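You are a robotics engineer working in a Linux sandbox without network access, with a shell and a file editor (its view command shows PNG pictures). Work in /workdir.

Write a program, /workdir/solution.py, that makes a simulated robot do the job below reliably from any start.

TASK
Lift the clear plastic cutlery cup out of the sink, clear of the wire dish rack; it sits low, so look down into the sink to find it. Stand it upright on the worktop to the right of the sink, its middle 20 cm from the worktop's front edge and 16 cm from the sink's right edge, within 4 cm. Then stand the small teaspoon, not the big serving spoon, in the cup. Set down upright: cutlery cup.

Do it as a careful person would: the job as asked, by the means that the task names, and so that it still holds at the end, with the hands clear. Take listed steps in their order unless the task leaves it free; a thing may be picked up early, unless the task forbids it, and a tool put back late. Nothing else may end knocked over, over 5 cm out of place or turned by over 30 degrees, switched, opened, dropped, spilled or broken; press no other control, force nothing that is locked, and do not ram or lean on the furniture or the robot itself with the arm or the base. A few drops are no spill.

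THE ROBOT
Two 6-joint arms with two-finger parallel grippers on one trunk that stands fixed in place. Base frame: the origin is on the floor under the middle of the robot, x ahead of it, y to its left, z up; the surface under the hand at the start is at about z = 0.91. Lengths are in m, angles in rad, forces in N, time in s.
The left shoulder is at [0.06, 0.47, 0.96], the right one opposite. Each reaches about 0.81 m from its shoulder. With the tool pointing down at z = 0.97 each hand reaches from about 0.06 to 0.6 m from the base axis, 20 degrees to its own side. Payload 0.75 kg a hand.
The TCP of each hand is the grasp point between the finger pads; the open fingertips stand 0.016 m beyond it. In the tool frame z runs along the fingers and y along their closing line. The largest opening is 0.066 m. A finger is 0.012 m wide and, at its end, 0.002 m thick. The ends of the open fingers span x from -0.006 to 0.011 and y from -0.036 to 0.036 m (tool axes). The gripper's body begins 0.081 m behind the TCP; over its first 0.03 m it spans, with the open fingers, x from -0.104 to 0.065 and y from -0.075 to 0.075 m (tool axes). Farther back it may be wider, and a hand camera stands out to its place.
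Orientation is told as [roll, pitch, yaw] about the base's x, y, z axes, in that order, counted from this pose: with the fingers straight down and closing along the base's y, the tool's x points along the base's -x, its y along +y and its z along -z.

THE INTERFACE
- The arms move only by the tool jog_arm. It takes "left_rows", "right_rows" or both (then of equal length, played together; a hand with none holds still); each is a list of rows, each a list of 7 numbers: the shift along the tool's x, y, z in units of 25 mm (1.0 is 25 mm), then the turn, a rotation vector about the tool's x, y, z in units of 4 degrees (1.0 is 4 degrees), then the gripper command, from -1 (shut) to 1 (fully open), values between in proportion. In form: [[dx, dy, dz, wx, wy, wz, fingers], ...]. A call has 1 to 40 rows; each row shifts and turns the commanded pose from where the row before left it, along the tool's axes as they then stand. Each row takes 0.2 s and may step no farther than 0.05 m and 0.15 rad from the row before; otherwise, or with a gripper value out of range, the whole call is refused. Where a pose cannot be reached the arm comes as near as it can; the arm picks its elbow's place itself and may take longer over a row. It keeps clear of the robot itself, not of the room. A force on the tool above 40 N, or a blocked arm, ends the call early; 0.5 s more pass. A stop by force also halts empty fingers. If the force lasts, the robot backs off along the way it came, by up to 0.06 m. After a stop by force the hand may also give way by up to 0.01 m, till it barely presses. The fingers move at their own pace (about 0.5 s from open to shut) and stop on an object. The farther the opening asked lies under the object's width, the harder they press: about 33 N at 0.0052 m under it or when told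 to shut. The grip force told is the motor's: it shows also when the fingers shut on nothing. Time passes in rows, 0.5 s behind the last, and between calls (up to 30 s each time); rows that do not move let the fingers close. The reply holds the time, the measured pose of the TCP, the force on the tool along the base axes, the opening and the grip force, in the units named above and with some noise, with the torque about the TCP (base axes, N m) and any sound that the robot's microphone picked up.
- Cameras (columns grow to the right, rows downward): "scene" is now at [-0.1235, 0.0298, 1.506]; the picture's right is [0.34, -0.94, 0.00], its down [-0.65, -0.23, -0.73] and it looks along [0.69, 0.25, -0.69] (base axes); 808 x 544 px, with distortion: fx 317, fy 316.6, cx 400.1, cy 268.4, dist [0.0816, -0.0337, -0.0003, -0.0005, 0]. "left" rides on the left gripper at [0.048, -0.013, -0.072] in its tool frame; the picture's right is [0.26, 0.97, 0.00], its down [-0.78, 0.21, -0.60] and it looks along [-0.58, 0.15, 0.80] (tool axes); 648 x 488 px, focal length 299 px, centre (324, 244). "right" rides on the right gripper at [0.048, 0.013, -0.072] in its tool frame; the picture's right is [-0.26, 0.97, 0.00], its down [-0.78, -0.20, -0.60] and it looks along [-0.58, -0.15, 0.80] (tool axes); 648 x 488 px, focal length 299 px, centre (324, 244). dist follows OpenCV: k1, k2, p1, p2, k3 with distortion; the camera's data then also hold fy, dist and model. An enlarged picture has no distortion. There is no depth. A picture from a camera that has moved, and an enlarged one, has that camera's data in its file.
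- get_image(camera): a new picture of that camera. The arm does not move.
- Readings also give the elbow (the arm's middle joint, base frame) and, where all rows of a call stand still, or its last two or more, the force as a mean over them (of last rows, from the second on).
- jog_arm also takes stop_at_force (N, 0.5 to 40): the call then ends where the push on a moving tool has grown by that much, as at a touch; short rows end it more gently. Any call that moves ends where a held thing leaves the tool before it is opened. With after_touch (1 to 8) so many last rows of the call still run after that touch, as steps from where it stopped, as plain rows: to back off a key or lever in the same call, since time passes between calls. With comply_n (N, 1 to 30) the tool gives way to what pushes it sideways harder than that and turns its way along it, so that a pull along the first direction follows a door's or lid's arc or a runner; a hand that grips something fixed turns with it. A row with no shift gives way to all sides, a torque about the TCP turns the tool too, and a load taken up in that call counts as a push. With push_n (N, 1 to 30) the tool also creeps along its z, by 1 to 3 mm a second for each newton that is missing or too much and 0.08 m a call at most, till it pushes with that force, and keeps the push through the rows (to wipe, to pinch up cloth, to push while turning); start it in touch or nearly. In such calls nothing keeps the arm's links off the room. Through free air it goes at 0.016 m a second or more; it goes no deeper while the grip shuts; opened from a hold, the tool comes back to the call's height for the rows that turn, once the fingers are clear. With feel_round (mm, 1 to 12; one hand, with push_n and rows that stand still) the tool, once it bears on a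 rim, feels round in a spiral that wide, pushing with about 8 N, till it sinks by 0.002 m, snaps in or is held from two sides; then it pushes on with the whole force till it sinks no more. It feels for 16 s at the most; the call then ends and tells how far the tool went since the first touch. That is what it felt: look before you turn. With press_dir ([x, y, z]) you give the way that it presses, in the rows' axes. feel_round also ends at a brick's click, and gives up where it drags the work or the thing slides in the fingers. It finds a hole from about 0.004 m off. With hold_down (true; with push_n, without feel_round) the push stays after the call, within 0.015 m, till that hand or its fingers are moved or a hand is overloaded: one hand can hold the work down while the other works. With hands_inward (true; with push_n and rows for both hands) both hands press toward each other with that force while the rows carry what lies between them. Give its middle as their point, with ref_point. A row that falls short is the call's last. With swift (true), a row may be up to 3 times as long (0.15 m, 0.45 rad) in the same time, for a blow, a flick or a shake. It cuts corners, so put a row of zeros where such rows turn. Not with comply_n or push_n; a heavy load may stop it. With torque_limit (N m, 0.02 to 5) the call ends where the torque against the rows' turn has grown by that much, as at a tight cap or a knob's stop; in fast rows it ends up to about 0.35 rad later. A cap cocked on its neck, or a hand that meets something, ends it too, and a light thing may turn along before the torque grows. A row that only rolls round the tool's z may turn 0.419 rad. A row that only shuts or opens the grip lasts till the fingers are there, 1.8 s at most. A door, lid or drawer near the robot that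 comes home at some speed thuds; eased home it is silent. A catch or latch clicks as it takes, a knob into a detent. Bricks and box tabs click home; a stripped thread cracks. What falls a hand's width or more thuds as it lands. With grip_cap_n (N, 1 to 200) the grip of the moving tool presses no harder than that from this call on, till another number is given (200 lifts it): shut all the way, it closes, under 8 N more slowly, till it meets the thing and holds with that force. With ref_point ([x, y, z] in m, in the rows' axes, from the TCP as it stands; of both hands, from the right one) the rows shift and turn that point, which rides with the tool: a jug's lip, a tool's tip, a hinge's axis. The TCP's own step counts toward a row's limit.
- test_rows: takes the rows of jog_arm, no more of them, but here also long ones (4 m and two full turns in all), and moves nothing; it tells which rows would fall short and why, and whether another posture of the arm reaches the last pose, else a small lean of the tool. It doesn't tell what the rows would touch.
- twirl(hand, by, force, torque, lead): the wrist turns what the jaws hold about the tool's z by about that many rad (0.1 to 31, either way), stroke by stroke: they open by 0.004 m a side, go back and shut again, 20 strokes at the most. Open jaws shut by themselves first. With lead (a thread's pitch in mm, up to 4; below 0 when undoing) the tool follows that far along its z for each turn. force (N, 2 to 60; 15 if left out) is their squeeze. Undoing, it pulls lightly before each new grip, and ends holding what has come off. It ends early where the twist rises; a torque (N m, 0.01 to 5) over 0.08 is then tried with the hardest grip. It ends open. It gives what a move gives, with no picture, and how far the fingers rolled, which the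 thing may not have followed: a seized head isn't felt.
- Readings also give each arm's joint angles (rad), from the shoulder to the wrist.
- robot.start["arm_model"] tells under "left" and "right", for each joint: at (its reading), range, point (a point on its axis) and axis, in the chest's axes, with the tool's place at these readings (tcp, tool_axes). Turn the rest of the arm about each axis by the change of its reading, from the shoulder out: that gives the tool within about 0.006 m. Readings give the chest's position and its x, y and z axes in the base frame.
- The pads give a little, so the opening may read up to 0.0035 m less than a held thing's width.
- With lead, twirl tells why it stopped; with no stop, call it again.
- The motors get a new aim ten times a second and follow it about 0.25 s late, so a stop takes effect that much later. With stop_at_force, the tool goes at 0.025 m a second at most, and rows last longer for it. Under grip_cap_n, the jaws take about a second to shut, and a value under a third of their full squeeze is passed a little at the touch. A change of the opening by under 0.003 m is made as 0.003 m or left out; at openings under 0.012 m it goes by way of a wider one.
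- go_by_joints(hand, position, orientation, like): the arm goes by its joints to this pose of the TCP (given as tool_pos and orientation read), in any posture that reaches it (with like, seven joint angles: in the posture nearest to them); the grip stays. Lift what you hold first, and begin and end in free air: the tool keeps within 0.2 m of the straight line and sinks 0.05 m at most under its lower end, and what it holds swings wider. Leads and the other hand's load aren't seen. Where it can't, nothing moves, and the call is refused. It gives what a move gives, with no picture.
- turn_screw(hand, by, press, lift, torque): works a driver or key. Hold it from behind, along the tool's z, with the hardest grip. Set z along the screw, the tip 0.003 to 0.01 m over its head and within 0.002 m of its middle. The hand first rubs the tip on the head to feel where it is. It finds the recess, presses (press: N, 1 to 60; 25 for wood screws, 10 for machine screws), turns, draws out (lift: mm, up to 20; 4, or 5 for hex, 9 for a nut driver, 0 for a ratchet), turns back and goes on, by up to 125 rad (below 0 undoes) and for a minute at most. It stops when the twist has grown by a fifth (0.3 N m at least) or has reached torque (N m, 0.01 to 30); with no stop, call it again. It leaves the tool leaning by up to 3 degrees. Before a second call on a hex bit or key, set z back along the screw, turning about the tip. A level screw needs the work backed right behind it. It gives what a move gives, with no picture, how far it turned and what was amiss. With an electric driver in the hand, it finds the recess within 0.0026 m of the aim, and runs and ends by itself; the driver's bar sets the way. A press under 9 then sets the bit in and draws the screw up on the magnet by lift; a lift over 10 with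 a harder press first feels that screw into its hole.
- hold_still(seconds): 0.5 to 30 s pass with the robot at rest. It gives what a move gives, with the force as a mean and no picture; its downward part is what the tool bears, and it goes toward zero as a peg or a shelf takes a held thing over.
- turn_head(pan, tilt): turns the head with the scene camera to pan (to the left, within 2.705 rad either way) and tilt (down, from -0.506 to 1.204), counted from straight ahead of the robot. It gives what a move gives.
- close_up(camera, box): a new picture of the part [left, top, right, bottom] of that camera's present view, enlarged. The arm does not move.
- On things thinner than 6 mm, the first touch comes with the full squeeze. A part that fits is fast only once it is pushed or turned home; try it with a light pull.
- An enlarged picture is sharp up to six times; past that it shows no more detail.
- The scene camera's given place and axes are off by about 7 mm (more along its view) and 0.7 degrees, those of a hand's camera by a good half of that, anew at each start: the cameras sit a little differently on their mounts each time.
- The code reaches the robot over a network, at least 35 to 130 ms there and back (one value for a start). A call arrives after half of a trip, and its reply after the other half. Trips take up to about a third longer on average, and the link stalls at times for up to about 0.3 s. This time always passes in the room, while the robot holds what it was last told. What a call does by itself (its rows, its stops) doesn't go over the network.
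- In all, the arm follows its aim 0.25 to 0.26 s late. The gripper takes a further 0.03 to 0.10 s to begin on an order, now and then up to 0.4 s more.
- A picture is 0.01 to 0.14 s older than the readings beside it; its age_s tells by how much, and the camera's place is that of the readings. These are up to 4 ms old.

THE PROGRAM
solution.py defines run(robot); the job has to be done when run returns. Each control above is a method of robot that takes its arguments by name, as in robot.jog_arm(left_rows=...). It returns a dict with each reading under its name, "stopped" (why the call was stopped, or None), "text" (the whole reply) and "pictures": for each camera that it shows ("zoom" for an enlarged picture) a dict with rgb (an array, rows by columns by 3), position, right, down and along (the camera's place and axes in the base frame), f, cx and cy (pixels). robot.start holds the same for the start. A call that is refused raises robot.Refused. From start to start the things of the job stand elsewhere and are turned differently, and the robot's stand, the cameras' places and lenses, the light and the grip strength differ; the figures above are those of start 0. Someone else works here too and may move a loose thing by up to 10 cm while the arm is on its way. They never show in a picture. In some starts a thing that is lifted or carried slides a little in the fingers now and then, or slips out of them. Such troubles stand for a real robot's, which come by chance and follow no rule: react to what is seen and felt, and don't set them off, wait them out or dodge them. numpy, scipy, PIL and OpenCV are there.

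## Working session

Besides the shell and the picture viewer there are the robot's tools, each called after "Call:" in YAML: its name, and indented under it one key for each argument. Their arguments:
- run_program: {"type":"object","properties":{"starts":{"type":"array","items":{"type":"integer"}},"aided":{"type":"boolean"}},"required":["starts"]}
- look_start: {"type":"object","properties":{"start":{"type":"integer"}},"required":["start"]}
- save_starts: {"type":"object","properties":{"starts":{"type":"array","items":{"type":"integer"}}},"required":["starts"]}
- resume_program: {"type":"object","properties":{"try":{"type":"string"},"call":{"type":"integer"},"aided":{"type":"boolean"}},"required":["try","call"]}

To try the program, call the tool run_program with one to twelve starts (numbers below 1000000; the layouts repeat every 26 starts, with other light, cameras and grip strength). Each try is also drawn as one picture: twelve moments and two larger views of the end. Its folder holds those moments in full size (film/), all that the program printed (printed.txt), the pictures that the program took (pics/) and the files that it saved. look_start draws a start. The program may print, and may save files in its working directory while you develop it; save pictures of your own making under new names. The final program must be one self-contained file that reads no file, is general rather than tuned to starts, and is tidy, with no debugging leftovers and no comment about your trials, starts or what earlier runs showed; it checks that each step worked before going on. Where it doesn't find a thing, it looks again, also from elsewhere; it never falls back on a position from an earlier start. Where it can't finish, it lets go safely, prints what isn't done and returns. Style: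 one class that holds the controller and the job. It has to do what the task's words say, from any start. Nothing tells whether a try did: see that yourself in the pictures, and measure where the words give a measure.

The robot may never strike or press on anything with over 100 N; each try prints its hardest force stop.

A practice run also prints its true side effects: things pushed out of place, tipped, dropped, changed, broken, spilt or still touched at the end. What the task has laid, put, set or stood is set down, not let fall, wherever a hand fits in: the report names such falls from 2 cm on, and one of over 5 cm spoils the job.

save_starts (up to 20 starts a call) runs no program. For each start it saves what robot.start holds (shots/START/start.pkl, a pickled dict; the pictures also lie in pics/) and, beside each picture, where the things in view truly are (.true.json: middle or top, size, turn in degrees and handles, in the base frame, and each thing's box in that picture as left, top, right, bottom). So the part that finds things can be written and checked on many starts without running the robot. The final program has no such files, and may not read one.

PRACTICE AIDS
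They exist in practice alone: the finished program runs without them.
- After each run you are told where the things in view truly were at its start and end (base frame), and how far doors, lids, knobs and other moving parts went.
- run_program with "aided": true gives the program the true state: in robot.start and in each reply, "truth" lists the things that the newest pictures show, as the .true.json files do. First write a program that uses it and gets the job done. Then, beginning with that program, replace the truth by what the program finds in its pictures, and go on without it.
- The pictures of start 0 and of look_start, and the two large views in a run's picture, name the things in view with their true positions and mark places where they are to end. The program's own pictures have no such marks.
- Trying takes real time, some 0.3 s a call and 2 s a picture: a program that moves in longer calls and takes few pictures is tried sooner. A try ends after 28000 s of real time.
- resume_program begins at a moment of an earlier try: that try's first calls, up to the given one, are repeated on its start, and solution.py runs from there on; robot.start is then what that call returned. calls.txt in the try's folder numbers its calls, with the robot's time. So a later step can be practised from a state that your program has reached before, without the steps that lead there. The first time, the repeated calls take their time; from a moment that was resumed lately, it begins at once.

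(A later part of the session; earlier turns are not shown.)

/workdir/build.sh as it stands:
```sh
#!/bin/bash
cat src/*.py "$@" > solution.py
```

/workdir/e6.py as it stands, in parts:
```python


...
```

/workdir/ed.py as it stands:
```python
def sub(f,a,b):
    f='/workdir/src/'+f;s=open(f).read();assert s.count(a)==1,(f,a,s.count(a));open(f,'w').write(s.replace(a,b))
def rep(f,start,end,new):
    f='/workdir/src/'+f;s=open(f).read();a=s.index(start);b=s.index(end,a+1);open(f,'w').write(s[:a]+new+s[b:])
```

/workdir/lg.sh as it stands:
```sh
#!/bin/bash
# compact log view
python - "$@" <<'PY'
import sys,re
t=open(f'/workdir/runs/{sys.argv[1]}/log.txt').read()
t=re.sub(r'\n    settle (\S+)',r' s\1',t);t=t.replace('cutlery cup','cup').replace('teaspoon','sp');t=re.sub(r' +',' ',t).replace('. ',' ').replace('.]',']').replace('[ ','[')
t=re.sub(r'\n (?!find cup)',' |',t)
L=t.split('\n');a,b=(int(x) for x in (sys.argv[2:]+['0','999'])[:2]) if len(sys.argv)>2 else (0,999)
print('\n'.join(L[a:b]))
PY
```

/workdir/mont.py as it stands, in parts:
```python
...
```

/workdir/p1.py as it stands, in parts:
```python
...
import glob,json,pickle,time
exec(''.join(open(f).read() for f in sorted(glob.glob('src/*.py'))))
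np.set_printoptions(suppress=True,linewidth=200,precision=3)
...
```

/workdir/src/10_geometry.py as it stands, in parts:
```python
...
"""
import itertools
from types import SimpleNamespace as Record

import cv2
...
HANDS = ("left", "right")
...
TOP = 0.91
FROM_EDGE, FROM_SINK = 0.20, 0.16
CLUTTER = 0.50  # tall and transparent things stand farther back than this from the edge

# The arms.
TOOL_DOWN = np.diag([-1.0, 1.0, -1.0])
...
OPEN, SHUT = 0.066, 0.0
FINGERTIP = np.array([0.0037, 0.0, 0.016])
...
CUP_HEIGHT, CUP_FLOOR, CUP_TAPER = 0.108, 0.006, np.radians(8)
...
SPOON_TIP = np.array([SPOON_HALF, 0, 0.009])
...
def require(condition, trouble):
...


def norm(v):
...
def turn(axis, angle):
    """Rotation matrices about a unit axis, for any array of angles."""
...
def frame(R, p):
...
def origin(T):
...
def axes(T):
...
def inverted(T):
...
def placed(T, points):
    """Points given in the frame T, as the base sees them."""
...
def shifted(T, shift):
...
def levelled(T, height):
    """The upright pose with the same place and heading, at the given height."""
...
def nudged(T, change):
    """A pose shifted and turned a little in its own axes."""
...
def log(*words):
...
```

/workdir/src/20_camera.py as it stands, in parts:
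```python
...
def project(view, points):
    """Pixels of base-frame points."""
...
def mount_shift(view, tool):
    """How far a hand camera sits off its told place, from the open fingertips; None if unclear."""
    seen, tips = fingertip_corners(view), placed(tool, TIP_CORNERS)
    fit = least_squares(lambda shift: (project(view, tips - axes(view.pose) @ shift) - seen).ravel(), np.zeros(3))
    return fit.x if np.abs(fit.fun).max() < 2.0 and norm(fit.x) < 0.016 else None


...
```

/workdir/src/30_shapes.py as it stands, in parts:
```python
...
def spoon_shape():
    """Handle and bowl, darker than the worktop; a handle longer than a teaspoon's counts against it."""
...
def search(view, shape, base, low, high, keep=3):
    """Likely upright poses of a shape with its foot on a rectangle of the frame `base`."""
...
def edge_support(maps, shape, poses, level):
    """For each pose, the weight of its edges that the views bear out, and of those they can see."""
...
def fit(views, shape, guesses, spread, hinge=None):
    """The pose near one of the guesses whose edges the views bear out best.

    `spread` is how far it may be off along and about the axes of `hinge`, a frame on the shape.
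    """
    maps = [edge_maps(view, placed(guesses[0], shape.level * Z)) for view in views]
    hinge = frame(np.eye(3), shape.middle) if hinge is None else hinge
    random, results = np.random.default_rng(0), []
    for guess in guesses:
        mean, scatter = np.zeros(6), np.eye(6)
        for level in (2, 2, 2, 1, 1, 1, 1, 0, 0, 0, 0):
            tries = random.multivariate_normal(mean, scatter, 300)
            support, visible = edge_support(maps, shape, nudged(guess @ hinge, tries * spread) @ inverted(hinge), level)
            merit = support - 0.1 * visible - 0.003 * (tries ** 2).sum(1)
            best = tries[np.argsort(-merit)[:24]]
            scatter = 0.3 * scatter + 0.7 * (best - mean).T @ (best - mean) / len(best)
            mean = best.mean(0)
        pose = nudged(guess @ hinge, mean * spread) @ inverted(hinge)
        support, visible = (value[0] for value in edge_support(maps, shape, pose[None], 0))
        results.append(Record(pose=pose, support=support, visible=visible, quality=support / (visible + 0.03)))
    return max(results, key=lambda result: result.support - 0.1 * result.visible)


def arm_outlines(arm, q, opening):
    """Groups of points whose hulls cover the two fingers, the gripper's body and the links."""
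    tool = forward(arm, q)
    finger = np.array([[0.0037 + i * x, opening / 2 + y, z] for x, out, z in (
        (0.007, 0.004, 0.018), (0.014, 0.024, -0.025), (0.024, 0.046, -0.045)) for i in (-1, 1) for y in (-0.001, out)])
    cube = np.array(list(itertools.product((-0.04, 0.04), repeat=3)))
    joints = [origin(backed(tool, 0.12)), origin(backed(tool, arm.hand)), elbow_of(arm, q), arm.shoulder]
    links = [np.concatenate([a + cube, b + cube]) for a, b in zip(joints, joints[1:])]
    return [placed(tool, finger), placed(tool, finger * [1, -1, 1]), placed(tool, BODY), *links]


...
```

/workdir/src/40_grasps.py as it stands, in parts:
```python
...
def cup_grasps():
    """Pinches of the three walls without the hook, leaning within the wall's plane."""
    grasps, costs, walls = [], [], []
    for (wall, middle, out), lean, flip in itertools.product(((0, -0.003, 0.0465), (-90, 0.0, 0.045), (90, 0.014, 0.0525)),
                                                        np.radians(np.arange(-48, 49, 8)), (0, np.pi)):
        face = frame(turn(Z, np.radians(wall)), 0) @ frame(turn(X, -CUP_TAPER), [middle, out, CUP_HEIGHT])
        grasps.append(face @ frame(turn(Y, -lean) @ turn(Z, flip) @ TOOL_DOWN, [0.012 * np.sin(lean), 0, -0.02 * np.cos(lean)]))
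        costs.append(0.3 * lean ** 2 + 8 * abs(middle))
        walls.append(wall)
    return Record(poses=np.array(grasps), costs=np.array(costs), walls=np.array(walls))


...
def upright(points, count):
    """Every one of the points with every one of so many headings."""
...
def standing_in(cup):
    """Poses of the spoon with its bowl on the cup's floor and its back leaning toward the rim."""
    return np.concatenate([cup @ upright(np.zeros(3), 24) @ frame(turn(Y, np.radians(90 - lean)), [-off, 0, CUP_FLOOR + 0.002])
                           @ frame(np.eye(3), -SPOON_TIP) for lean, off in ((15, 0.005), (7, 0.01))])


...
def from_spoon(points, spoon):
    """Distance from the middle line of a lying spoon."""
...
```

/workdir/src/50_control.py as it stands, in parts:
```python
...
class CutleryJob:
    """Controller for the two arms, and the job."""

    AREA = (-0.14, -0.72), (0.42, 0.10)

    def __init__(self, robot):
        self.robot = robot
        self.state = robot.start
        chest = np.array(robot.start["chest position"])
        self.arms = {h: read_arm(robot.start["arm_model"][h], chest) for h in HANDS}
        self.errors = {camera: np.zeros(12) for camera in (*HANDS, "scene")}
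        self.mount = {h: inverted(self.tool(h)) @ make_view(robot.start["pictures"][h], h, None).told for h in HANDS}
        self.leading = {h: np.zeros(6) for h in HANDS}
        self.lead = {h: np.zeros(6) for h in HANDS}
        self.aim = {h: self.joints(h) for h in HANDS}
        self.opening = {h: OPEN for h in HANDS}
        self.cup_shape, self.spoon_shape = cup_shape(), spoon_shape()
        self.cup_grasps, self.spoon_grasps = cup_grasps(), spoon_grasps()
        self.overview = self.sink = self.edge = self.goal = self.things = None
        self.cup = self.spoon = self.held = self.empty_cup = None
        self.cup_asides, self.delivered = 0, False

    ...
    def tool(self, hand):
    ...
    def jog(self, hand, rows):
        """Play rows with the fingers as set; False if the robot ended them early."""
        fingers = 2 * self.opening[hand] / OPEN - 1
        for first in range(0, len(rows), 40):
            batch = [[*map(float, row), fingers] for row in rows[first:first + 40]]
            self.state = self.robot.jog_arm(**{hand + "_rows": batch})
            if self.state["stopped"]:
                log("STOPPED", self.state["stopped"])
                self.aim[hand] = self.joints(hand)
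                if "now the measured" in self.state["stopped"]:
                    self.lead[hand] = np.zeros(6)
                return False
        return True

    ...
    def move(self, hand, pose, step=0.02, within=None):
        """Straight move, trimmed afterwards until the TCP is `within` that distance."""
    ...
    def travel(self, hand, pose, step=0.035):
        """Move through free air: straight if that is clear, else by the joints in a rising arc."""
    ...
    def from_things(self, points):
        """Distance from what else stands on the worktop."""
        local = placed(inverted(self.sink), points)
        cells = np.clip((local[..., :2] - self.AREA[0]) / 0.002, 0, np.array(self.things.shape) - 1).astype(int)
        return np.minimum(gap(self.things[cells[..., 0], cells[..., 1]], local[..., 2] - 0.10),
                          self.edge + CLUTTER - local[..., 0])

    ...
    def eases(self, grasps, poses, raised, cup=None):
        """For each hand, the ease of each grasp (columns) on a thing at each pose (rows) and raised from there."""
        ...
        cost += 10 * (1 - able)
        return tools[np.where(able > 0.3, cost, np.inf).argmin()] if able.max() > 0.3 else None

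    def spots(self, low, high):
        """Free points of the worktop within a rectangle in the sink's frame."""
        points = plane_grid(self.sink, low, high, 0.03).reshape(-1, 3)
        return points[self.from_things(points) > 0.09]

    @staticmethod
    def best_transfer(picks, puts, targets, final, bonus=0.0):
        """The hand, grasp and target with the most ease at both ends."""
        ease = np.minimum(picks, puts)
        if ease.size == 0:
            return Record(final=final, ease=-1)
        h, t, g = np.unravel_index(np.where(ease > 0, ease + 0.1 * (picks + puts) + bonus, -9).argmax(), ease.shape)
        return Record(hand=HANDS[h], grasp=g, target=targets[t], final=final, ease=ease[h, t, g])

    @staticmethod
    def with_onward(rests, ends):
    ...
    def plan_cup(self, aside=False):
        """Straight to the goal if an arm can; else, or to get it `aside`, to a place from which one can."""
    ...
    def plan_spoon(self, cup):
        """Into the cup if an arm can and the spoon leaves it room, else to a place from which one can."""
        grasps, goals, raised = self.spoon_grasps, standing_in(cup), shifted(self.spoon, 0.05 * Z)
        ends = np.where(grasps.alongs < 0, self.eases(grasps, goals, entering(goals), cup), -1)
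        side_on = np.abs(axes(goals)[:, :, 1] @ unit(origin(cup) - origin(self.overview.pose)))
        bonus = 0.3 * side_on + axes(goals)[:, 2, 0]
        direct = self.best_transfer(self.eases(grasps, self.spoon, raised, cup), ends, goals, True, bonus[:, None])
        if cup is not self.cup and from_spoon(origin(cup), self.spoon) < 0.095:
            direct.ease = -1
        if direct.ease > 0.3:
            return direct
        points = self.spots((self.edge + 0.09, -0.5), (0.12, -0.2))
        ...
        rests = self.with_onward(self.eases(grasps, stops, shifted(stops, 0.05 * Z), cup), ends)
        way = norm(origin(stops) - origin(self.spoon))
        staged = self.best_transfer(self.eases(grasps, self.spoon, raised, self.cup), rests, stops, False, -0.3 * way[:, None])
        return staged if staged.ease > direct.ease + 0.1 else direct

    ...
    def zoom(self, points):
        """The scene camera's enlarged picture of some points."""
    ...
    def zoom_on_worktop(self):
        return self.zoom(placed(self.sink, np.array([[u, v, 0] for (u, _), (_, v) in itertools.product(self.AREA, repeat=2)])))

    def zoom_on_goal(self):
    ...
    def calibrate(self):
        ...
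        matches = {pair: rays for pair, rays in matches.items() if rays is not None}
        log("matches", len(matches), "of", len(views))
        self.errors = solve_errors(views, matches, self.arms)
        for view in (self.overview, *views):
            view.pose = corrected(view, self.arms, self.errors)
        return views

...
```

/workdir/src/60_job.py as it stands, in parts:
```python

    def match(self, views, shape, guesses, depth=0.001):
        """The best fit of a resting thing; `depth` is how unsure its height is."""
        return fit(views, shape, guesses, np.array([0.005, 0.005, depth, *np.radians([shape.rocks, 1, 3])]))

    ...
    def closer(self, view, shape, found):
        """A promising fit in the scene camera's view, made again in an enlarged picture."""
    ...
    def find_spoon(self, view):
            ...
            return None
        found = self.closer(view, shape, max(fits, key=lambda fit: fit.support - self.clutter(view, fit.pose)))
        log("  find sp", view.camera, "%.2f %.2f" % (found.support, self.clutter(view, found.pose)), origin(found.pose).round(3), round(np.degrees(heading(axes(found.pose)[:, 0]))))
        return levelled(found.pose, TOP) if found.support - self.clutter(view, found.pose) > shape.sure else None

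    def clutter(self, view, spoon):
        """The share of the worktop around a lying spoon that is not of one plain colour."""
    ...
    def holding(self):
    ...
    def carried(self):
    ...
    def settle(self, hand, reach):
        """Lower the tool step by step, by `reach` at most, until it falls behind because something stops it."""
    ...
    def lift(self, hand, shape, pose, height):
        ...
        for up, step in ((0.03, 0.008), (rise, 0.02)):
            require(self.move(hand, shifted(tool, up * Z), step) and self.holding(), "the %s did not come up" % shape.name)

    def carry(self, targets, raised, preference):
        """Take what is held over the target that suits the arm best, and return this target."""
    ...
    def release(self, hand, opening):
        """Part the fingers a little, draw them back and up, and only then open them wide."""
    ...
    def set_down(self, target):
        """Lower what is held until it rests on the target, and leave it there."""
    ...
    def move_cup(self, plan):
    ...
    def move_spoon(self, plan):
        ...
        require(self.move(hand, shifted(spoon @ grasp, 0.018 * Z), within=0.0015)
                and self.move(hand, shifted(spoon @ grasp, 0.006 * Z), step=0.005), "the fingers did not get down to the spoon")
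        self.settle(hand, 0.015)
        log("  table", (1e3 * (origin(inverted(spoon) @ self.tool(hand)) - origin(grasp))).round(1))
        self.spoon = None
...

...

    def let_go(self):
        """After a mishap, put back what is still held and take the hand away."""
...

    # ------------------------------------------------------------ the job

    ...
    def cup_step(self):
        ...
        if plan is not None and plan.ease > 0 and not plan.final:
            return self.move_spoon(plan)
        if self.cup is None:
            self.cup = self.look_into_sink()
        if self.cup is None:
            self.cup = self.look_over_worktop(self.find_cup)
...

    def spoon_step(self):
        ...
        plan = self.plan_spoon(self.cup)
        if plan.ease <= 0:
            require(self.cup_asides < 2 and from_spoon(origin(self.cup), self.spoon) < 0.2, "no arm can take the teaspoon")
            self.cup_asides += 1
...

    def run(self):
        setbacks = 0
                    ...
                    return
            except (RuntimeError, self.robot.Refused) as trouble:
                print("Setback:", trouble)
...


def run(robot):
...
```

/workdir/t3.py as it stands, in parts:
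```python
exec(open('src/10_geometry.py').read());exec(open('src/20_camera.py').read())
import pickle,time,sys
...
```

```bash
cd /workdir && cat > tidy1.py <<'EOF'
from ed import *
sub('40_grasps.py','''    grasps, costs, walls = [], [], []
    for (wall, middle, out), lean, flip in itertools.product(((0, -0.003, 0.0465), (-90, 0.0, 0.045), (90, 0.014, 0.0525)),
                                                        np.radians(np.arange(-48, 49, 8)), (0, np.pi)):
        face = frame(turn(Z, np.radians(wall)), 0) @ frame(turn(X, -CUP_TAPER), [middle, out, CUP_HEIGHT])
        grasps.append(face @ frame(turn(Y, -lean) @ turn(Z, flip) @ TOOL_DOWN, [0.012 * np.sin(lean), 0, -0.02 * np.cos(lean)]))
''','''    grasps, costs, walls = [], [], []
    sides = (0, -0.003, 0.0465), (-90, 0.0, 0.045), (90, 0.014, 0.0525)
    for (wall, middle, out), lean, flip in itertools.product(sides, np.radians(np.arange(-48, 49, 8)), (0, np.pi)):
        face = frame(turn(Z, np.radians(wall)), 0) @ frame(turn(X, -CUP_TAPER), [middle, out, CUP_HEIGHT])
        R = turn(Y, -lean) @ turn(Z, flip) @ TOOL_DOWN
        grasps.append(face @ frame(R, [0.012 * np.sin(lean), 0, -0.02 * np.cos(lean)]))
''')
sub('40_grasps.py','''    return np.concatenate([cup @ upright(np.zeros(3), 24) @ frame(turn(Y, np.radians(90 - lean)), [-off, 0, CUP_FLOOR + 0.002])
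                           @ frame(np.eye(3), -SPOON_TIP) for lean, off in ((15, 0.005), (7, 0.01))])
''','''    tips = [frame(turn(Y, np.radians(90 - lean)), [-off, 0, CUP_FLOOR + 0.002])
            for lean, off in ((15, 0.005), (7, 0.01))]
    return np.concatenate([cup @ upright(np.zeros(3), 24) @ tip @ frame(np.eye(3), -SPOON_TIP) for tip in tips])
''')
sub('30_shapes.py','''            support, visible = edge_support(maps, shape, nudged(guess @ hinge, tries * spread) @ inverted(hinge), level)
''','''            poses = nudged(guess @ hinge, tries * spread) @ inverted(hinge)
            support, visible = edge_support(maps, shape, poses, level)
''')
sub('30_shapes.py','''    finger = np.array([[0.0037 + i * x, opening / 2 + y, z] for x, out, z in (
        (0.007, 0.004, 0.018), (0.014, 0.024, -0.025), (0.024, 0.046, -0.045)) for i in (-1, 1) for y in (-0.001, out)])
''','''    sections = (0.007, 0.004, 0.018), (0.014, 0.024, -0.025), (0.024, 0.046, -0.045)
    finger = np.array([[FINGERTIP[0] + i * x, opening / 2 + y, z]
                       for x, out, z in sections for i in (-1, 1) for y in (-0.001, out)])
''')
sub('50_control.py','''        way = norm(origin(stops) - origin(self.spoon))
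        staged = self.best_transfer(self.eases(grasps, self.spoon, raised, self.cup), rests, stops, False, -0.3 * way[:, None])
''','''        picks, way = self.eases(grasps, self.spoon, raised, self.cup), norm(origin(stops) - origin(self.spoon))
        staged = self.best_transfer(picks, rests, stops, False, -0.3 * way[:, None])
''')
sub('50_control.py','''        return self.zoom(placed(self.sink, np.array([[u, v, 0] for (u, _), (_, v) in itertools.product(self.AREA, repeat=2)])))
''','''        return self.zoom(placed(self.sink, np.array(list(itertools.product(*zip(*WORK_AREA), [0])))))
''')
sub('50_control.py','''    AREA = (-0.14, -0.72), (0.42, 0.10)

''','')
s=open('src/50_control.py').read().replace('self.AREA','WORK_AREA');open('src/50_control.py','w').write(s)
sub('10_geometry.py','''CLUTTER = 0.50  # tall and transparent things stand farther back than this from the edge
''','''BACK_ROW = 0.50  # the hands keep out of the back of the worktop, this far from its edge
WORK_AREA = (-0.14, -0.72), (0.42, 0.10)  # from the sink's front right corner: away, and to the left
''')
sub('50_control.py','self.edge + CLUTTER','self.edge + BACK_ROW')
sub('50_control.py','''                if "now the measured" in self.state["stopped"]:
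''','''                if "now the measured" in self.state["stopped"]:  # the robot has reset its commanded pose
''')
sub('50_control.py','''        log("matches", len(matches), "of", len(views))
''','''        log("matches", len(matches), "of", len(views))
        linked = {views[k].camera for pair in matches for k in pair}
        require(linked >= set(HANDS), "the hand cameras show too little of the worktop")
''')
sub('60_job.py','''        found = self.closer(view, shape, max(fits, key=lambda fit: fit.support - self.clutter(view, fit.pose)))
''','''
        def proof(result):
            return result.support - self.clutter(view, result.pose)

        found = self.closer(view, shape, max(fits, key=proof))
''')
sub('60_job.py','''        return levelled(found.pose, TOP) if found.support - self.clutter(view, found.pose) > shape.sure else None
''','''        return levelled(found.pose, TOP) if proof(found) > shape.sure else None
''')
sub('60_job.py','''            require(self.move(hand, shifted(tool, up * Z), step) and self.holding(), "the %s did not come up" % shape.name)
''','''            require(self.move(hand, shifted(tool, up * Z), step) and self.holding(),
                    "the %s did not come up" % shape.name)
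''')
sub('60_job.py','''                and self.move(hand, shifted(spoon @ grasp, 0.006 * Z), step=0.005), "the fingers did not get down to the spoon")
''','''                and self.move(hand, shifted(spoon @ grasp, 0.006 * Z), step=0.005),
                "the fingers did not get down to the teaspoon")
''')
sub('60_job.py','''            return self.move_spoon(plan)
        if self.cup is None:
''','''            self.move_spoon(plan)
            return
        if self.cup is None:
''')
rep('60_job.py','''        if plan.ease <= 0:
''','''    def run(self):''','''        if plan.ease > 0:
            if plan.final:
                self.empty_cup = self.zoom_on_goal()
            self.move_spoon(plan)
        else:
            require(self.cup_asides < 2 and from_spoon(origin(self.cup), self.spoon) < 0.2,
                    "no arm can take the teaspoon")
            self.cup_asides += 1
            self.move_cup(self.plan_cup(aside=True))

''')
rep('60_job.py','''    def let_go(self):''','''    # ------------------------------------------------------------ the job''','''    def put_back(self):
        """Return what is held to where it was taken from."""
        home, hand = self.held.home, self.held.hand
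        if norm((origin(self.carried()) - origin(home))[:2]) > 0.02:
            self.travel(hand, shifted(home @ self.held.grasp, (TOP + 0.04 - origin(home)[2]) * Z), step=0.025)
        require(norm((origin(self.carried()) - origin(home))[:2]) < 0.02, "no way back")
        self.set_down(home)

    def let_go(self):
        """After a mishap, put back what is still held, or else lower it where it is, and take the hand away."""
        for _ in range(3):
            with suppress(*self.troubles):
                if self.held and self.holding():
                    self.put_back()
        for hand in HANDS:
            with suppress(*self.troubles):
                if self.held and self.held.hand == hand and self.holding():
                    self.settle(hand, 0.3)
                if self.opening[hand] < OPEN or origin(self.tool(hand))[2] < TOP + 0.05:
                    self.release(hand, self.spoon_shape.ajar)

''')
sub('60_job.py','except (RuntimeError, self.robot.Refused) as trouble:','except self.troubles as trouble:')
sub('50_control.py','''        self.state = robot.start
''','''        self.state = robot.start
        self.troubles = RuntimeError, ValueError, robot.Refused
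''')
sub('10_geometry.py','''import itertools
''','''import itertools
from contextlib import suppress
''')
EOF
python tidy1.py && cat > final.sh <<'EOF'
#!/bin/bash
# final build: src without the log lines
cd /workdir; python - <<'PY'
import glob,re
t=''.join(open(f).read() for f in sorted(glob.glob('src/*.py')))
t=re.sub(r'\n\ndef log\(\*words\):\n.*\n','',t)
t=''.join(l for l in t.splitlines(True) if not re.match(r'\s*(if min\(lacking\) > 0: )?log\(',l))
assert not re.search(r'(?<!np\.)\blog\(',t)
open('solution.py','w').write(t)
PY
EOF
chmod +x final.sh && ./final.sh && awk 'length>119 {print FNR": "length}' solution.py; wc solution.py; python - <<'EOF'
import ast,re,collections
src=open('/workdir/solution.py').read();t=ast.parse(src)
names=collections.Counter(n.id for n in ast.walk(t) if isinstance(n,ast.Name) and isinstance(n.ctx,ast.Load))
attrs=collections.Counter(n.attr for n in ast.walk(t) if isinstance(n,ast.Attribute) and isinstance(n.ctx,ast.Load))
for n in ast.walk(t):
    if isinstance(n,ast.FunctionDef):
        if not names[n.name] and not attrs[n.name]: print('unused def',n.name)
        st={x.id for x in ast.walk(n) if isinstance(x,ast.Name) and isinstance(x.ctx,ast.Store)}|{a.arg for a in n.args.args}
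        ld={x.id for x in ast.walk(n) if isinstance(x,ast.Name) and isinstance(x.ctx,ast.Load)}
        if st-ld-{'_'}: print('unused local',n.name,st-ld-{'_'})
        top={m.name for m in t.body if isinstance(m,ast.FunctionDef)}
        if st&top: print('shadow',n.name,st&top)
    if isinstance(n,ast.Attribute) and isinstance(n.ctx,ast.Store) and not attrs[n.attr]: print('unused attr',n.attr)
for n in t.body:
    if isinstance(n,ast.Assign):
        for x in ast.walk(n):
            if isinstance(x,ast.Name) and isinstance(x.ctx,ast.Store) and x.id.isupper() and not names[x.id]: print('unused const',x.id)
import builtins
defined={x.id for x in ast.walk(t) if isinstance(x,ast.Name) and isinstance(x.ctx,ast.Store)}|{x.name for x in ast.walk(t) if isinstance(x,(ast.FunctionDef,ast.ClassDef))}|{a.arg for a in ast.walk(t) if isinstance(a,ast.arg)}|{(a.asname or a.name) for a in ast.walk(t) if isinstance(a,ast.alias)}|set(dir(builtins))
print('undefined',set(names)-defined)
EOF
```

```text
 1412  8452 71547 solution.py
shadow mount_shift {'fit'}
unused def __init__
unused local match {'self'}
undefined set()
```

```bash
cd /workdir && python - <<'EOF'
from ed import *
sub('20_camera.py','''    fit = least_squares(lambda shift: (project(view, tips - axes(view.pose) @ shift) - seen).ravel(), np.zeros(3))
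    return fit.x if np.abs(fit.fun).max() < 2.0 and norm(fit.x) < 0.016 else None
''','''    best = least_squares(lambda shift: (project(view, tips - axes(view.pose) @ shift) - seen).ravel(), np.zeros(3))
    return best.x if np.abs(best.fun).max() < 2.0 and norm(best.x) < 0.016 else None
''')
sub('60_job.py','''    def match(self, views, shape, guesses, depth=0.001):
''','''    @staticmethod
    def match(views, shape, guesses, depth=0.001):
''')
EOF
./build.sh e6.py && python -c "import solution"
```

```text
(no output)
```

Call:
run_program:
  starts: [131,140,149,158,167,176]

```text
start 131: the program ran to its end; ended at 341 s after 235 calls; force stops 0; side effects: none; picture: runs/014_start131/film.png
truly, at the start (base frame, m): cutlery cup middle [0.468, 0.162, 0.709], turned -95.0 degrees; teaspoon middle [0.547, -0.088, 0.917], turned 108.0 degrees; dishwasher power button middle [0.292, -0.205, 0.771], slid to -0.0 (shut 0.0, open 0.002); dishwasher program dial middle [0.283, -0.265, 0.777], turned to 0.0 degrees (shut 0.0, open 240.0); green mug middle [0.601, -0.246, 0.955], turned -120.0 degrees
truly, at the end (base frame, m): cutlery cup middle [0.455, -0.092, 0.964], turned -40.0 degrees; right worktop top [0.58, -0.63, 0.91], turned -90.0 degrees; teaspoon middle [0.442, -0.044, 0.979], turned -88.0 degrees; cutlery cup top [0.45, -0.086, 0.914], turned -35.0 degrees; dishwasher start button middle [0.292, -0.545, 0.771], slid to -0.0 (shut 0.0, open 0.002); side plate middle [0.65, -0.65, 0.92], turned -90.0 degrees; cream bowl middle [0.64, -0.41, 0.932], turned -90.0 degrees
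truly, parts that move: dishwasher power button slides from 0 (shut) to 2 (open) mm: -0 at the start, -0 to -0 on the way, -0 at the end; dishwasher program dial turns from 0 (shut) to 240 (open) degrees: 0 at the start, 0 to 0 on the way, 0 at the end; dishwasher start button slides from 0 (shut) to 2 (open) mm: -0 at the start, -0 to -0 on the way, -0 at the end; disposer button slides from 0 (shut) to 5 (open) mm: -0 at the start, -0 to -0 on the way, -0 at the end; tap lever turns from 0 (shut) to 30 (open) degrees: -0 at the start, -0 to -0 on the way, -0 at the end; right sink cupboard door turns from 0 (shut) to 108 (open) degrees: 0 at the start, 0 to 0 on the way, 0 at the end
Setback: the fingers missed the teaspoon
Setback: the teaspoon did not get to its place
Done: the cutlery cup stands in its place with the teaspoon in it.

start 140: the program ran to its end; ended at 318 s after 218 calls; force stops 0; side effects: none; picture: runs/014_start140/film.png
truly, at the start (base frame, m): cutlery cup middle [0.568, 0.362, 0.709], turned -95.0 degrees; teaspoon middle [0.512, -0.11, 0.917], turned 15.0 degrees; dishwasher program dial middle [0.383, -0.065, 0.777], turned to 0.0 degrees (shut 0.0, open 240.0); dishwasher power button middle [0.392, -0.005, 0.771], slid to -0.0 (shut 0.0, open 0.002); green mug middle [0.701, -0.046, 0.955], turned -120.0 degrees
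truly, at the end (base frame, m): cutlery cup middle [0.556, 0.101, 0.964], turned -29.0 degrees; right worktop top [0.68, -0.43, 0.91], turned -90.0 degrees; teaspoon middle [0.552, 0.08, 0.98], turned 107.0 degrees; serving spoon middle [0.47, -0.758, 0.916], turned -90.0 degrees
truly, parts that move: dishwasher program dial turns from 0 (shut) to 240 (open) degrees: 0 at the start, 0 to 0 on the way, 0 at the end; dishwasher power button slides from 0 (shut) to 2 (open) mm: -0 at the start, -0 to -0 on the way, -0 at the end; dishwasher start button slides from 0 (shut) to 2 (open) mm: -0 at the start, -0 to -0 on the way, -0 at the end; disposer button slides from 0 (shut) to 5 (open) mm: -0 at the start, -0 to -0 on the way, -0 at the end; tap lever turns from 0 (shut) to 30 (open) degrees: -0 at the start, -0 to -0 on the way, -0 at the end; right sink cupboard door turns from 0 (shut) to 108 (open) degrees: 0 at the start, 0 to 0 on the way, 0 at the end
Done: the cutlery cup stands in its place with the teaspoon in it.

start 149: the program ran to its end; ended at 230 s after 149 calls; force stops 0; side effects: none; picture: runs/014_start149/film.png
truly, at the start (base frame, m): cutlery cup middle [0.468, 0.262, 0.709], turned -95.0 degrees; right worktop top [0.58, -0.53, 0.91], turned -90.0 degrees; teaspoon middle [0.357, -0.316, 0.917], turned 175.0 degrees; dishwasher power button middle [0.292, -0.105, 0.771], slid to -0.0 (shut 0.0, open 0.002); dishwasher program dial middle [0.283, -0.165, 0.777], turned to 0.0 degrees (shut 0.0, open 240.0); green mug middle [0.601, -0.146, 0.955], turned -120.0 degrees
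truly, at the end (base frame, m): cutlery cup middle [0.445, 0.006, 0.964], turned -103.0 degrees; right worktop top [0.58, -0.53, 0.91], turned -90.0 degrees; teaspoon middle [0.457, 0.044, 0.98], turned -103.0 degrees; cutlery cup top [0.449, 0.013, 0.914], turned -98.0 degrees; dishwasher start button middle [0.292, -0.445, 0.771], slid to -0.0 (shut 0.0, open 0.002); serving spoon middle [0.37, -0.858, 0.916], turned -90.0 degrees; side plate middle [0.65, -0.55, 0.92], turned -90.0 degrees
truly, parts that move: dishwasher power button slides from 0 (shut) to 2 (open) mm: -0 at the start, -0 to -0 on the way, -0 at the end; dishwasher program dial turns from 0 (shut) to 240 (open) degrees: 0 at the start, 0 to 0 on the way, 0 at the end; dishwasher start button slides from 0 (shut) to 2 (open) mm: -0 at the start, -0 to -0 on the way, -0 at the end; disposer button slides from 0 (shut) to 5 (open) mm: -0 at the start, -0 to -0 on the way, -0 at the end; tap lever turns from 0 (shut) to 30 (open) degrees: -0 at the start, -0 to -0 on the way, -0 at the end; temperature collar turns from 0 (shut) to 90 (open) degrees: -0 at the start, -0 to -0 on the way, -0 at the end; right sink cupboard door turns from 0 (shut) to 108 (open) degrees: 0 at the start, 0 to 0 on the way, 0 at the end
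Done: the cutlery cup stands in its place with the teaspoon in it.

start 158: the program ran to its end; ended at 277 s after 186 calls; force stops 0; side effects: none; picture: runs/014_start158/film.png
truly, at the start (base frame, m): cutlery cup middle [0.518, 0.112, 0.709], turned -95.0 degrees; right worktop top [0.63, -0.68, 0.91], turned -90.0 degrees; teaspoon middle [0.558, -0.156, 0.917], turned -29.0 degrees; dishwasher power button middle [0.342, -0.255, 0.771], slid to -0.0 (shut 0.0, open 0.002); dishwasher program dial middle [0.333, -0.315, 0.777], turned to 0.0 degrees (shut 0.0, open 240.0); green mug middle [0.651, -0.296, 0.955], turned -120.0 degrees
truly, at the end (base frame, m): cutlery cup middle [0.499, -0.121, 0.964], turned 130.0 degrees; right worktop top [0.63, -0.68, 0.91], turned -90.0 degrees; teaspoon middle [0.518, -0.104, 0.979], turned -146.0 degrees; dishwasher start button middle [0.342, -0.595, 0.771], slid to -0.0 (shut 0.0, open 0.002)
truly, parts that move: dishwasher power button slides from 0 (shut) to 2 (open) mm: -0 at the start, -0 to -0 on the way, -0 at the end; dishwasher program dial turns from 0 (shut) to 240 (open) degrees: 0 at the start, 0 to 0 on the way, 0 at the end; dishwasher start button slides from 0 (shut) to 2 (open) mm: -0 at the start, -0 to -0 on the way, -0 at the end; disposer button slides from 0 (shut) to 5 (open) mm: -0 at the start, -0 to -0 on the way, -0 at the end; tap lever turns from 0 (shut) to 30 (open) degrees: -0 at the start, -0 to -0 on the way, -0 at the end; right sink cupboard door turns from 0 (shut) to 108 (open) degrees: 0 at the start, 0 to 0 on the way, 0 at the end
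Done: the cutlery cup stands in its place with the teaspoon in it.

start 167: the program ran to its end; ended at 331 s after 217 calls; force stops 0; side effects: none; picture: runs/014_start167/film.png
truly, at the start (base frame, m): cutlery cup middle [0.468, 0.262, 0.709], turned -95.0 degrees; right worktop top [0.58, -0.53, 0.91], turned -90.0 degrees; teaspoon middle [0.417, -0.237, 0.917], turned -6.0 degrees; cutlery cup top [0.471, 0.269, 0.66], turned -90.0 degrees; dishwasher power button middle [0.292, -0.105, 0.771], slid to -0.0 (shut 0.0, open 0.002); dishwasher program dial middle [0.283, -0.165, 0.777], turned to 0.0 degrees (shut 0.0, open 240.0); green mug middle [0.601, -0.146, 0.955], turned -120.0 degrees
truly, at the end (base frame, m): cutlery cup middle [0.457, 0.005, 0.964], turned -20.0 degrees; right worktop top [0.58, -0.53, 0.91], turned -90.0 degrees; teaspoon middle [0.455, 0.04, 0.98], turned -112.0 degrees; cutlery cup top [0.451, 0.01, 0.914], turned -16.0 degrees; dishwasher start button middle [0.292, -0.445, 0.771], slid to -0.0 (shut 0.0, open 0.002); serving spoon middle [0.37, -0.858, 0.916], turned -90.0 degrees; side plate middle [0.65, -0.55, 0.92], turned -90.0 degrees
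truly, parts that move: dishwasher power button slides from 0 (shut) to 2 (open) mm: -0 at the start, -0 to -0 on the way, -0 at the end; dishwasher program dial turns from 0 (shut) to 240 (open) degrees: 0 at the start, 0 to 0 on the way, 0 at the end; dishwasher start button slides from 0 (shut) to 2 (open) mm: -0 at the start, -0 to -0 on the way, -0 at the end; disposer button slides from 0 (shut) to 5 (open) mm: -0 at the start, -0 to -0 on the way, -0 at the end; tap lever turns from 0 (shut) to 30 (open) degrees: -0 at the start, -0 to -0 on the way, -0 at the end; temperature collar turns from 0 (shut) to 90 (open) degrees: -0 at the start, -0 to -0 on the way, -0 at the end; right sink cupboard door turns from 0 (shut) to 108 (open) degrees: 0 at the start, 0 to 0 on the way, 0 at the end
Setback: the cutlery cup did not get to its place
Setback: the teaspoon did not get to its place
Done: the cutlery cup stands in its place with the teaspoon in it.

start 176: the program ran to its end; ended at 252 s after 154 calls; force stops 0; side effects: none; picture: runs/014_start176/film.png
truly, at the start (base frame, m): cutlery cup middle [0.568, 0.262, 0.709], turned -95.0 degrees; right worktop top [0.68, -0.53, 0.91], turned -90.0 degrees; teaspoon middle [0.474, -0.157, 0.917], turned 78.0 degrees; dishwasher power button middle [0.392, -0.105, 0.771], slid to -0.0 (shut 0.0, open 0.002); dishwasher program dial middle [0.383, -0.165, 0.777], turned to 0.0 degrees (shut 0.0, open 240.0); green mug middle [0.701, -0.146, 0.955], turned -120.0 degrees
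truly, at the end (base frame, m): cutlery cup middle [0.557, -0.005, 0.964], turned -19.0 degrees; right worktop top [0.68, -0.53, 0.91], turned -90.0 degrees; teaspoon middle [0.556, 0.032, 0.981], turned -108.0 degrees; dishwasher start button middle [0.392, -0.445, 0.771], slid to -0.0 (shut 0.0, open 0.002); serving spoon middle [0.47, -0.858, 0.916], turned -90.0 degrees
truly, parts that move: dishwasher power button slides from 0 (shut) to 2 (open) mm: -0 at the start, -0 to -0 on the way, -0 at the end; dishwasher program dial turns from 0 (shut) to 240 (open) degrees: 0 at the start, 0 to 0 on the way, 0 at the end; dishwasher start button slides from 0 (shut) to 2 (open) mm: -0 at the start, -0 to -0 on the way, -0 at the end; disposer button slides from 0 (shut) to 5 (open) mm: -0 at the start, -0 to -0 on the way, -0 at the end; right sink cupboard door turns from 0 (shut) to 108 (open) degrees: 0 at the start, 0 to 0 on the way, 0 at the end; tap lever turns from 0 (shut) to 30 (open) degrees: -0 at the start, -0 to -0 on the way, -0 at the end
Setback: the cutlery cup is no longer where it was
Done: the cutlery cup stands in its place with the teaspoon in it.
```

```bash
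cd /workdir && ./lg.sh 014_start167 | cut -c1-700; echo ======; ./lg.sh 014_start131 | cut -c1-600; echo =====; ./lg.sh 014_start176 | cut -c1-600
```

```text
matches 36 of 9
edges -0.142 [-0.116 -0.118 -0.118 -0.117 -0.118 -0.118]
goal [0.447 0.0148 0.91 ] t 57
 find cup scene 0.30 [0.495 -0.121 0.91 ] -8 |find sp scene 1.40 0.05 [0.417 -0.237 0.91 ] -5 |sink 0.62 0.71 [0.469 0.273 0.658]
CUP left 0.49 True 8 [0.447 0.015 0.91 ] t 73 |hover 0.78 0.74 [0 1 -0 1 -0 -0] |shut 0.0012 |held cup 0.55 1.24 [-15 -2 -23 -1 11 -1] |carry -3.33 0
SETBACK the cup did not get to its place s0.2 s-0.3 s-0.0 s0.6 s-0.9 s-0.6 s0.0 s1.5 s3.0 s4.5 |down [-1.8 0.5 -2 ]
 find cup scene 0.30 [0.495 -0.121 0.91 ] -9 |find sp scene 1.41 0.05 [0.416 -0.237 0.91 ] -5 |sink 0.63 0.70 [0.466 0.273 0.658]
CUP left 0.95 False 12 [0.337 0.014 0.91 ] t 133 |hover 0.77 0.70 [0 1 -0 1 0 -0] |shut 0.0012 |held cup 0.58 1.08 [-2 -1 -8 -1 1 -0] |carry 1.00 0 |held cup 0.49 0.82 [0 -2 -7 -1 2 0] |carry 1.00 0 s-0.0 s1.0 s0.4 s1.3 s1.3 s1.6 s1.0 s1.5 s2.7 s3.0 s3.7 s5.0 |down [0.6 -0.5 -4.2]
 find cup scene 0.53 [0.333 0.012 0.912] 30 |find sp scene 1.40 0.05 [0.417 -0.237 0.91 ] -5
CUP left 0.95 True 44 [0.447 0.015 0.91 ] t 186 |hover 0.55 0.66 [3 -1 0 1 -1 -1] |shut 0.0013 |held cup 0.38 0.98 [1 3 5 1 0 1] |carry 1.00 0 |held cup 0.35 0.88 [0 -2 -14 3 1 0] |carry 1.00 0 s-1.2 s0.4 s1.0 s0.7 s0.7 s1.1 s0.5 s1.2 s2.4 s-0.3 s1.3 s1.9 s1.6 |down [0 1.9 -7.6]
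 find cup scene 0.50 [0.442 0.014 0.91 ] 70 |find sp scene 1.41 0.05 [0.416 -0.237 0.91 ] -5
SPOON right 0.75 True 10 [[0.5, 0.0, -0.866], [-0.044, 0.0, 0.018]] [0.452 0.044 0.983] t 241 |hover 1.24 1.00 [-1 2 0 -2 -0 0] s0.1 s-0.0 s0.0 s1.1 s2.8 s3.9 s5.7 |table [1.1 0.3 1.1] |shut 0.0074 |carry 0.98 12
STOPPED stopped in row 4 (right hand): the held thing left the tool; the commanded pose is now the measured one
SETBACK the sp did not get to its place
 find cup scene 0.50 [0.442 0.014 0.91 ] 70 |stands 0.02 |find sp scene 1.33 0.07 [0.394 -0.232 0.91 ] -7
SPOON right 0.61 True 10 [[0.5, 0.0, -0.866], [-0.044, 0.0, 0.018]] [0.453 0.044 0.983] t 278 |hover 1.28 1.00 [4 3 1 -4 -0 2] s0.7 s-0.1 s0.0 s1.7 s3.3 s5.1 |table [2.1 -1.6 1.8] |shut 0.0074 |carry 0.92 12 |cup below 0.49 0.90 [0 -1 -1 0 0 -0] |held spoon 1.10 0.81 [4 0 1 -1 -1 0] |carry 1.00 12 |in [1.2 -0.5 0.1] 0.0073
 find cup scene 0.47 [0.442 0.014 0.91 ] 70 |stands 1.11

======
matches 36 of 9
edges -0.137 [-0.125 -0.118 -0.119 -0.118 -0.12 -0.119]
goal [0.4534 -0.0905 0.91 ] t 50
 find cup scene 0.25 [0.5 -0.219 0.911] -18 |find sp scene 0.96 0.13 [0.551 -0.094 0.912] 108
SPOON right 0.51 False 65 [[0.0, -0.469, -0.883], [0.001, 0.004, 0.02]] [0.462 -0.281 0.91 ] t 50 |hover 1.08 0.92 [-5 0 -0 1 -1 0] s-0.3 s1.4 s1.3 s1.8 s3.6 s1.0 s2.4 s3.9 |table [-0.6 -2.3 2.1]
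SETBACK the fingers missed the sp
 find cup scene 0.25 [0.5 -0.219 0.911] -18 |find sp scene 1.01 0.18 [0.526 -0.147 0.911] 98
SPOON right 0.51 False 60 [[0.0, -0.242, -0.97], [0.009, 0.002, 0.019]] [0.461 -0.311 0.91 ] t 96 |hover 1.02 0.81 [-4 1 1 3 -0 0] s-1.0 s0.5 s1.4 s0.6 s1.1 s2.7 s4.2 |table [-1.6 1 0.9] |shut 0.0044 |carry 1.00 0
STOPPED stopped in row 1 (right hand): the held thing left the tool; the commanded pose is now the measured one
SETBACK the sp did not get to its place
 find cup scene 0.28 [0.501 -0.218 0.91 ] -16 |find sp scene 1.10 0.14 [0.515 -0.171 0.911] 84
SPOON right 0.59 False 61 [[0.0, -0.242, -0.97], [0.001, 0.002, 0.019]] [0.462 -0.281 0.91 ] t 137 |hover 0.90 0.92 [-4 -1 -0 -13 -1 -1] s-0.6 s-0.6 s-0.2 s0.7 s2.2 s3.4 |table [-1.3 -1.4 1.8] |shut 0.0048 |carry 1.00 0 s0.1 s-1.3 s-0.0 s-0.5 s-0.9 s0.3 s1.1 |down [0.8 0.8 -0.3] |find sp scene 1.18 0.02 [0.463 -0.275 0.91 ] 92 |sink 0.69 0.72 [0.481 0.165 0.659]
CUP left 0.95 False 12 [0.314 0.001 0.91 ] t 191 |hover 0.76 0.68 [0 1 -0 0 0 0] |shut 0.0012 |held cup 0.48 1.12 [-0 -2 -13 -1 2 0] |carry 0.57 0 |held cup 0.51 0.49 [8 0 -2 0 -4 0] |carry 0.84 0 s1.5 s2.1 s1.9 s1.3 s2.2 s3.4 s3.9 s4.7 |down [-4.1 -2 2.5]
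 find cup scene 0.49 [0.303 -0.011 0.91 ] 60 |find sp scene 1.11 0.02 [0.464 -0.274 0.912] 94
CUP right 0.95 True 16 [0.453 -0.091 0.91 ] t 242 |hover 0.52 0.88 [0 -4 -0 1 1 0] |shut 0.0012 |held cup 0.35 0.31 [3 -1 -0 -0 0 -0] |carry 1.00 0 |held cup 0.27 0.41 [0 -1 1 -0 -0 -0] |carry 1.00 0 s1.1 s1.7 s3.8 s2.6 s2.5 s3.5 s4.9 |down [0.2 0.2 2 ]
 find cup scene 0.52 [0.449 -0.088 0.911] 50 |find sp scene 1.19 0.02 [0.463 -0.275 0.911] 91
SPOON right 0.75 True 10 [[0.5, 0.0, -0.866], [-0.044, 0.0, 0.018]] [0.454 -0.057 0.983] t 286 |hover 0.87 1.00 [-4 -0 0 14 -0 4] s-1.7 s-1.3 s-1.0 s0.5 s1.9 s3.4 |table [0 -1.5 2.9] |shut 0.0076 |carry 1.00 14 |cup below 0.49 0.93 [1 -1 0 0 1 -0] |held spoon 0.89 0.82 [3 0 1 7 -2 -1] |carry 1.00 14 |in [-0.4 0.2 1.1] 0.007
 find cup scene 0.50 [0.449 -0.088 0.911] 50 |stands 0.43

=====
matches 36 of 9
edges -0.138 [-0.119 -0.119 -0.119 -0.12 -0.119]
goal [0.5425 0.0127 0.91 ] t 53
 find cup scene 0.27 [0.59 -0.132 0.91 ] -6 |find sp scene 1.40 0.00 [0.467 -0.158 0.91 ] 75 |sink 0.76 0.74 [0.566 0.272 0.659]
CUP left 0.58 False 14 [0.432 0.042 0.91 ] t 68 |hover 0.75 0.84 [1 1 -2 1 0 -0] |shut 0.0014 |held cup 0.56 1.12 [0 -0 -9 -0 1 0] |carry 0.68 0 |held cup 0.54 0.83 [2 -1 -2 -1 1 -0] |carry 0.55 0 s0.0 s-0.6 s-0.8 s-0.8 s1.3 s0.6 s0.6 s0.3 s1.6 s3.4 |down [-0.4 -1.4 -3.2]
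 find cup scene 0.58 [0.426 0.04 0.913] 30 |find sp scene 1.41 0.01 [0.467 -0.158 0.91 ] 76
CUP left 0.83 True 50 [0.543 0.013 0.91 ] t 120 |hover 0.47 0.83 [90 -14 -0 -0 -0 2]
SETBACK the cup is no longer where it was
 find cup scene 0.49 [0.503 0.076 0.912] 34 |find sp scene 1.40 0.00 [0.467 -0.158 0.91 ] 76
CUP left 0.83 True 51 [0.543 0.013 0.91 ] t 137 |hover 0.49 0.86 [5 -3 0 0 -1 -1] |shut 0.0014 |held cup 0.47 1.22 [3 4 6 1 -0 0] |carry 1.00 0 |held cup 0.46 0.91 [2 -1 -1 -0 -1 0] |carry 1.00 0 s1.1 s1.2 s2.4 s2.0 s4.6 |down [-1.7 -3.6 4.3]
 find cup scene 0.54 [0.537 0.002 0.91 ] 71 |find sp scene 1.41 0.00 [0.467 -0.158 0.91 ] 75
SPOON right 0.51 True 8 [[0.259, 0.0, -0.966], [-0.04, 0.0, 0.018]] [0.547 0.032 0.983] t 197 |hover 1.37 1.00 [-2 0 0 -3 -1 3] s-0.9 s-0.7 s-0.7 s-1.6 s-0.6 s1.0 s2.6 |table [1.1 -0.2 -0.1] |shut 0.0075 |carry 0.64 12 |cup below 0.52 0.91 [-0 -0 0 0 1 0] |held spoon 1.26 0.81 [2 0 -2 1 -0 0] |carry 0.74 12 |in [-0.6 1.2 0.1] 0.0071
 find cup scene 0.51 [0.536 0.002 0.911] 71 |stands 1.09
```

```bash
cd /workdir && ls runs/014_start131/pics | grep png | tail -8; cat lib.py | head -40
```

```text
235_zoom.png
236_zoom.png
237_zoom.png
242_right.png
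260_zoom.png
270_zoom.png
271_zoom.png
272_zoom.png
import glob,json,pickle,time,sys
exec(''.join(open(f).read() for f in sorted(glob.glob('/workdir/src/*.py'))))
from mont import mont
np.set_printoptions(suppress=True,linewidth=200,precision=3)
def load(n):
    D=Record(**pickle.load(open(f'/workdir/runs/{n}/log.pkl','rb')));D.name=n
    F=[f for f in sorted(glob.glob(f'/workdir/runs/{n}/pics/*.png'),key=lambda f:int(f.split('/')[-1].split('_')[0])) if '/000_' not in f]
    assert len(F)==len(D.log),(len(F),len(D.log))
    for v,f in zip(D.log,F):
        if v.rgb is None: v.rgb=cv2.imread(f)[...,::-1].copy()
    return D
def tr(v,name):
    for t in v.truth:
        if t['name']==name and 'centre' in t: return t
def cup_true(v):
    t=tr(v,'cutlery cup')
    if t is None: return None
    return frame(turn(Z,np.radians(t['yaw']+90)),[*t['centre'][:2],t['foot_top_z'][0]])@frame(np.eye(3),[0,0.009,0])
def spoon_true(v):
    t=tr(v,'teaspoon')
    return None if t is None else frame(turn(Z,np.radians(t['yaw'])),[*t['centre'][:2],TOP])
def ortho(v,T,half=0.075,step=0.00025,lines=True):
    g=plane_grid(T,(-half,-half),(half+step/2,half+step/2),step)
    im=rectify(v,g)[0][::-1,::-1,::-1].astype(np.uint8).copy()
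    if lines:
        n=round(0.01/step);c=len(im)//2
        for t in range(c%n,len(im),n): im[t,::4]=(0,0,255);im[::4,t]=(0,0,255)
        im[c]=(0,0,255);im[:,c]=(0,0,255)
    return im
def hide(D,v):
    if getattr(v,'hidden',None) is not None: return v
    G=[]
    for h in HANDS:
        if v.camera in (h,'scene'):
            q=v.q+D.errors[h][:6] if v.camera==h else inverse(D.arms[h],v.tools[h])
            g=arm_outlines(D.arms[h],q,v.opening[h]);G+=g[:2] if v.camera==h else g
    v.hidden=covered(v,G);return v
def draw(v,shape,T,im=None,col=(0,0,255)):
    if im is None:
        im=v.rgb[...,::-1].copy()
```

```bash
cd /workdir && python - <<'EOF'
import cv2,numpy as np
a=[cv2.imread(f'runs/014_start131/pics/{n}_zoom.png') for n in (237,272)]
r=(a[1]+20.0)/(a[0]+20.0);r=np.clip(200*r/np.median(r,(0,1))-20,0,255).astype(np.uint8)
cv2.imwrite('v.png',np.hstack([x[:,150:660] for x in (a[0],a[1],r)]))
EOF
```

```text
(no output)
```

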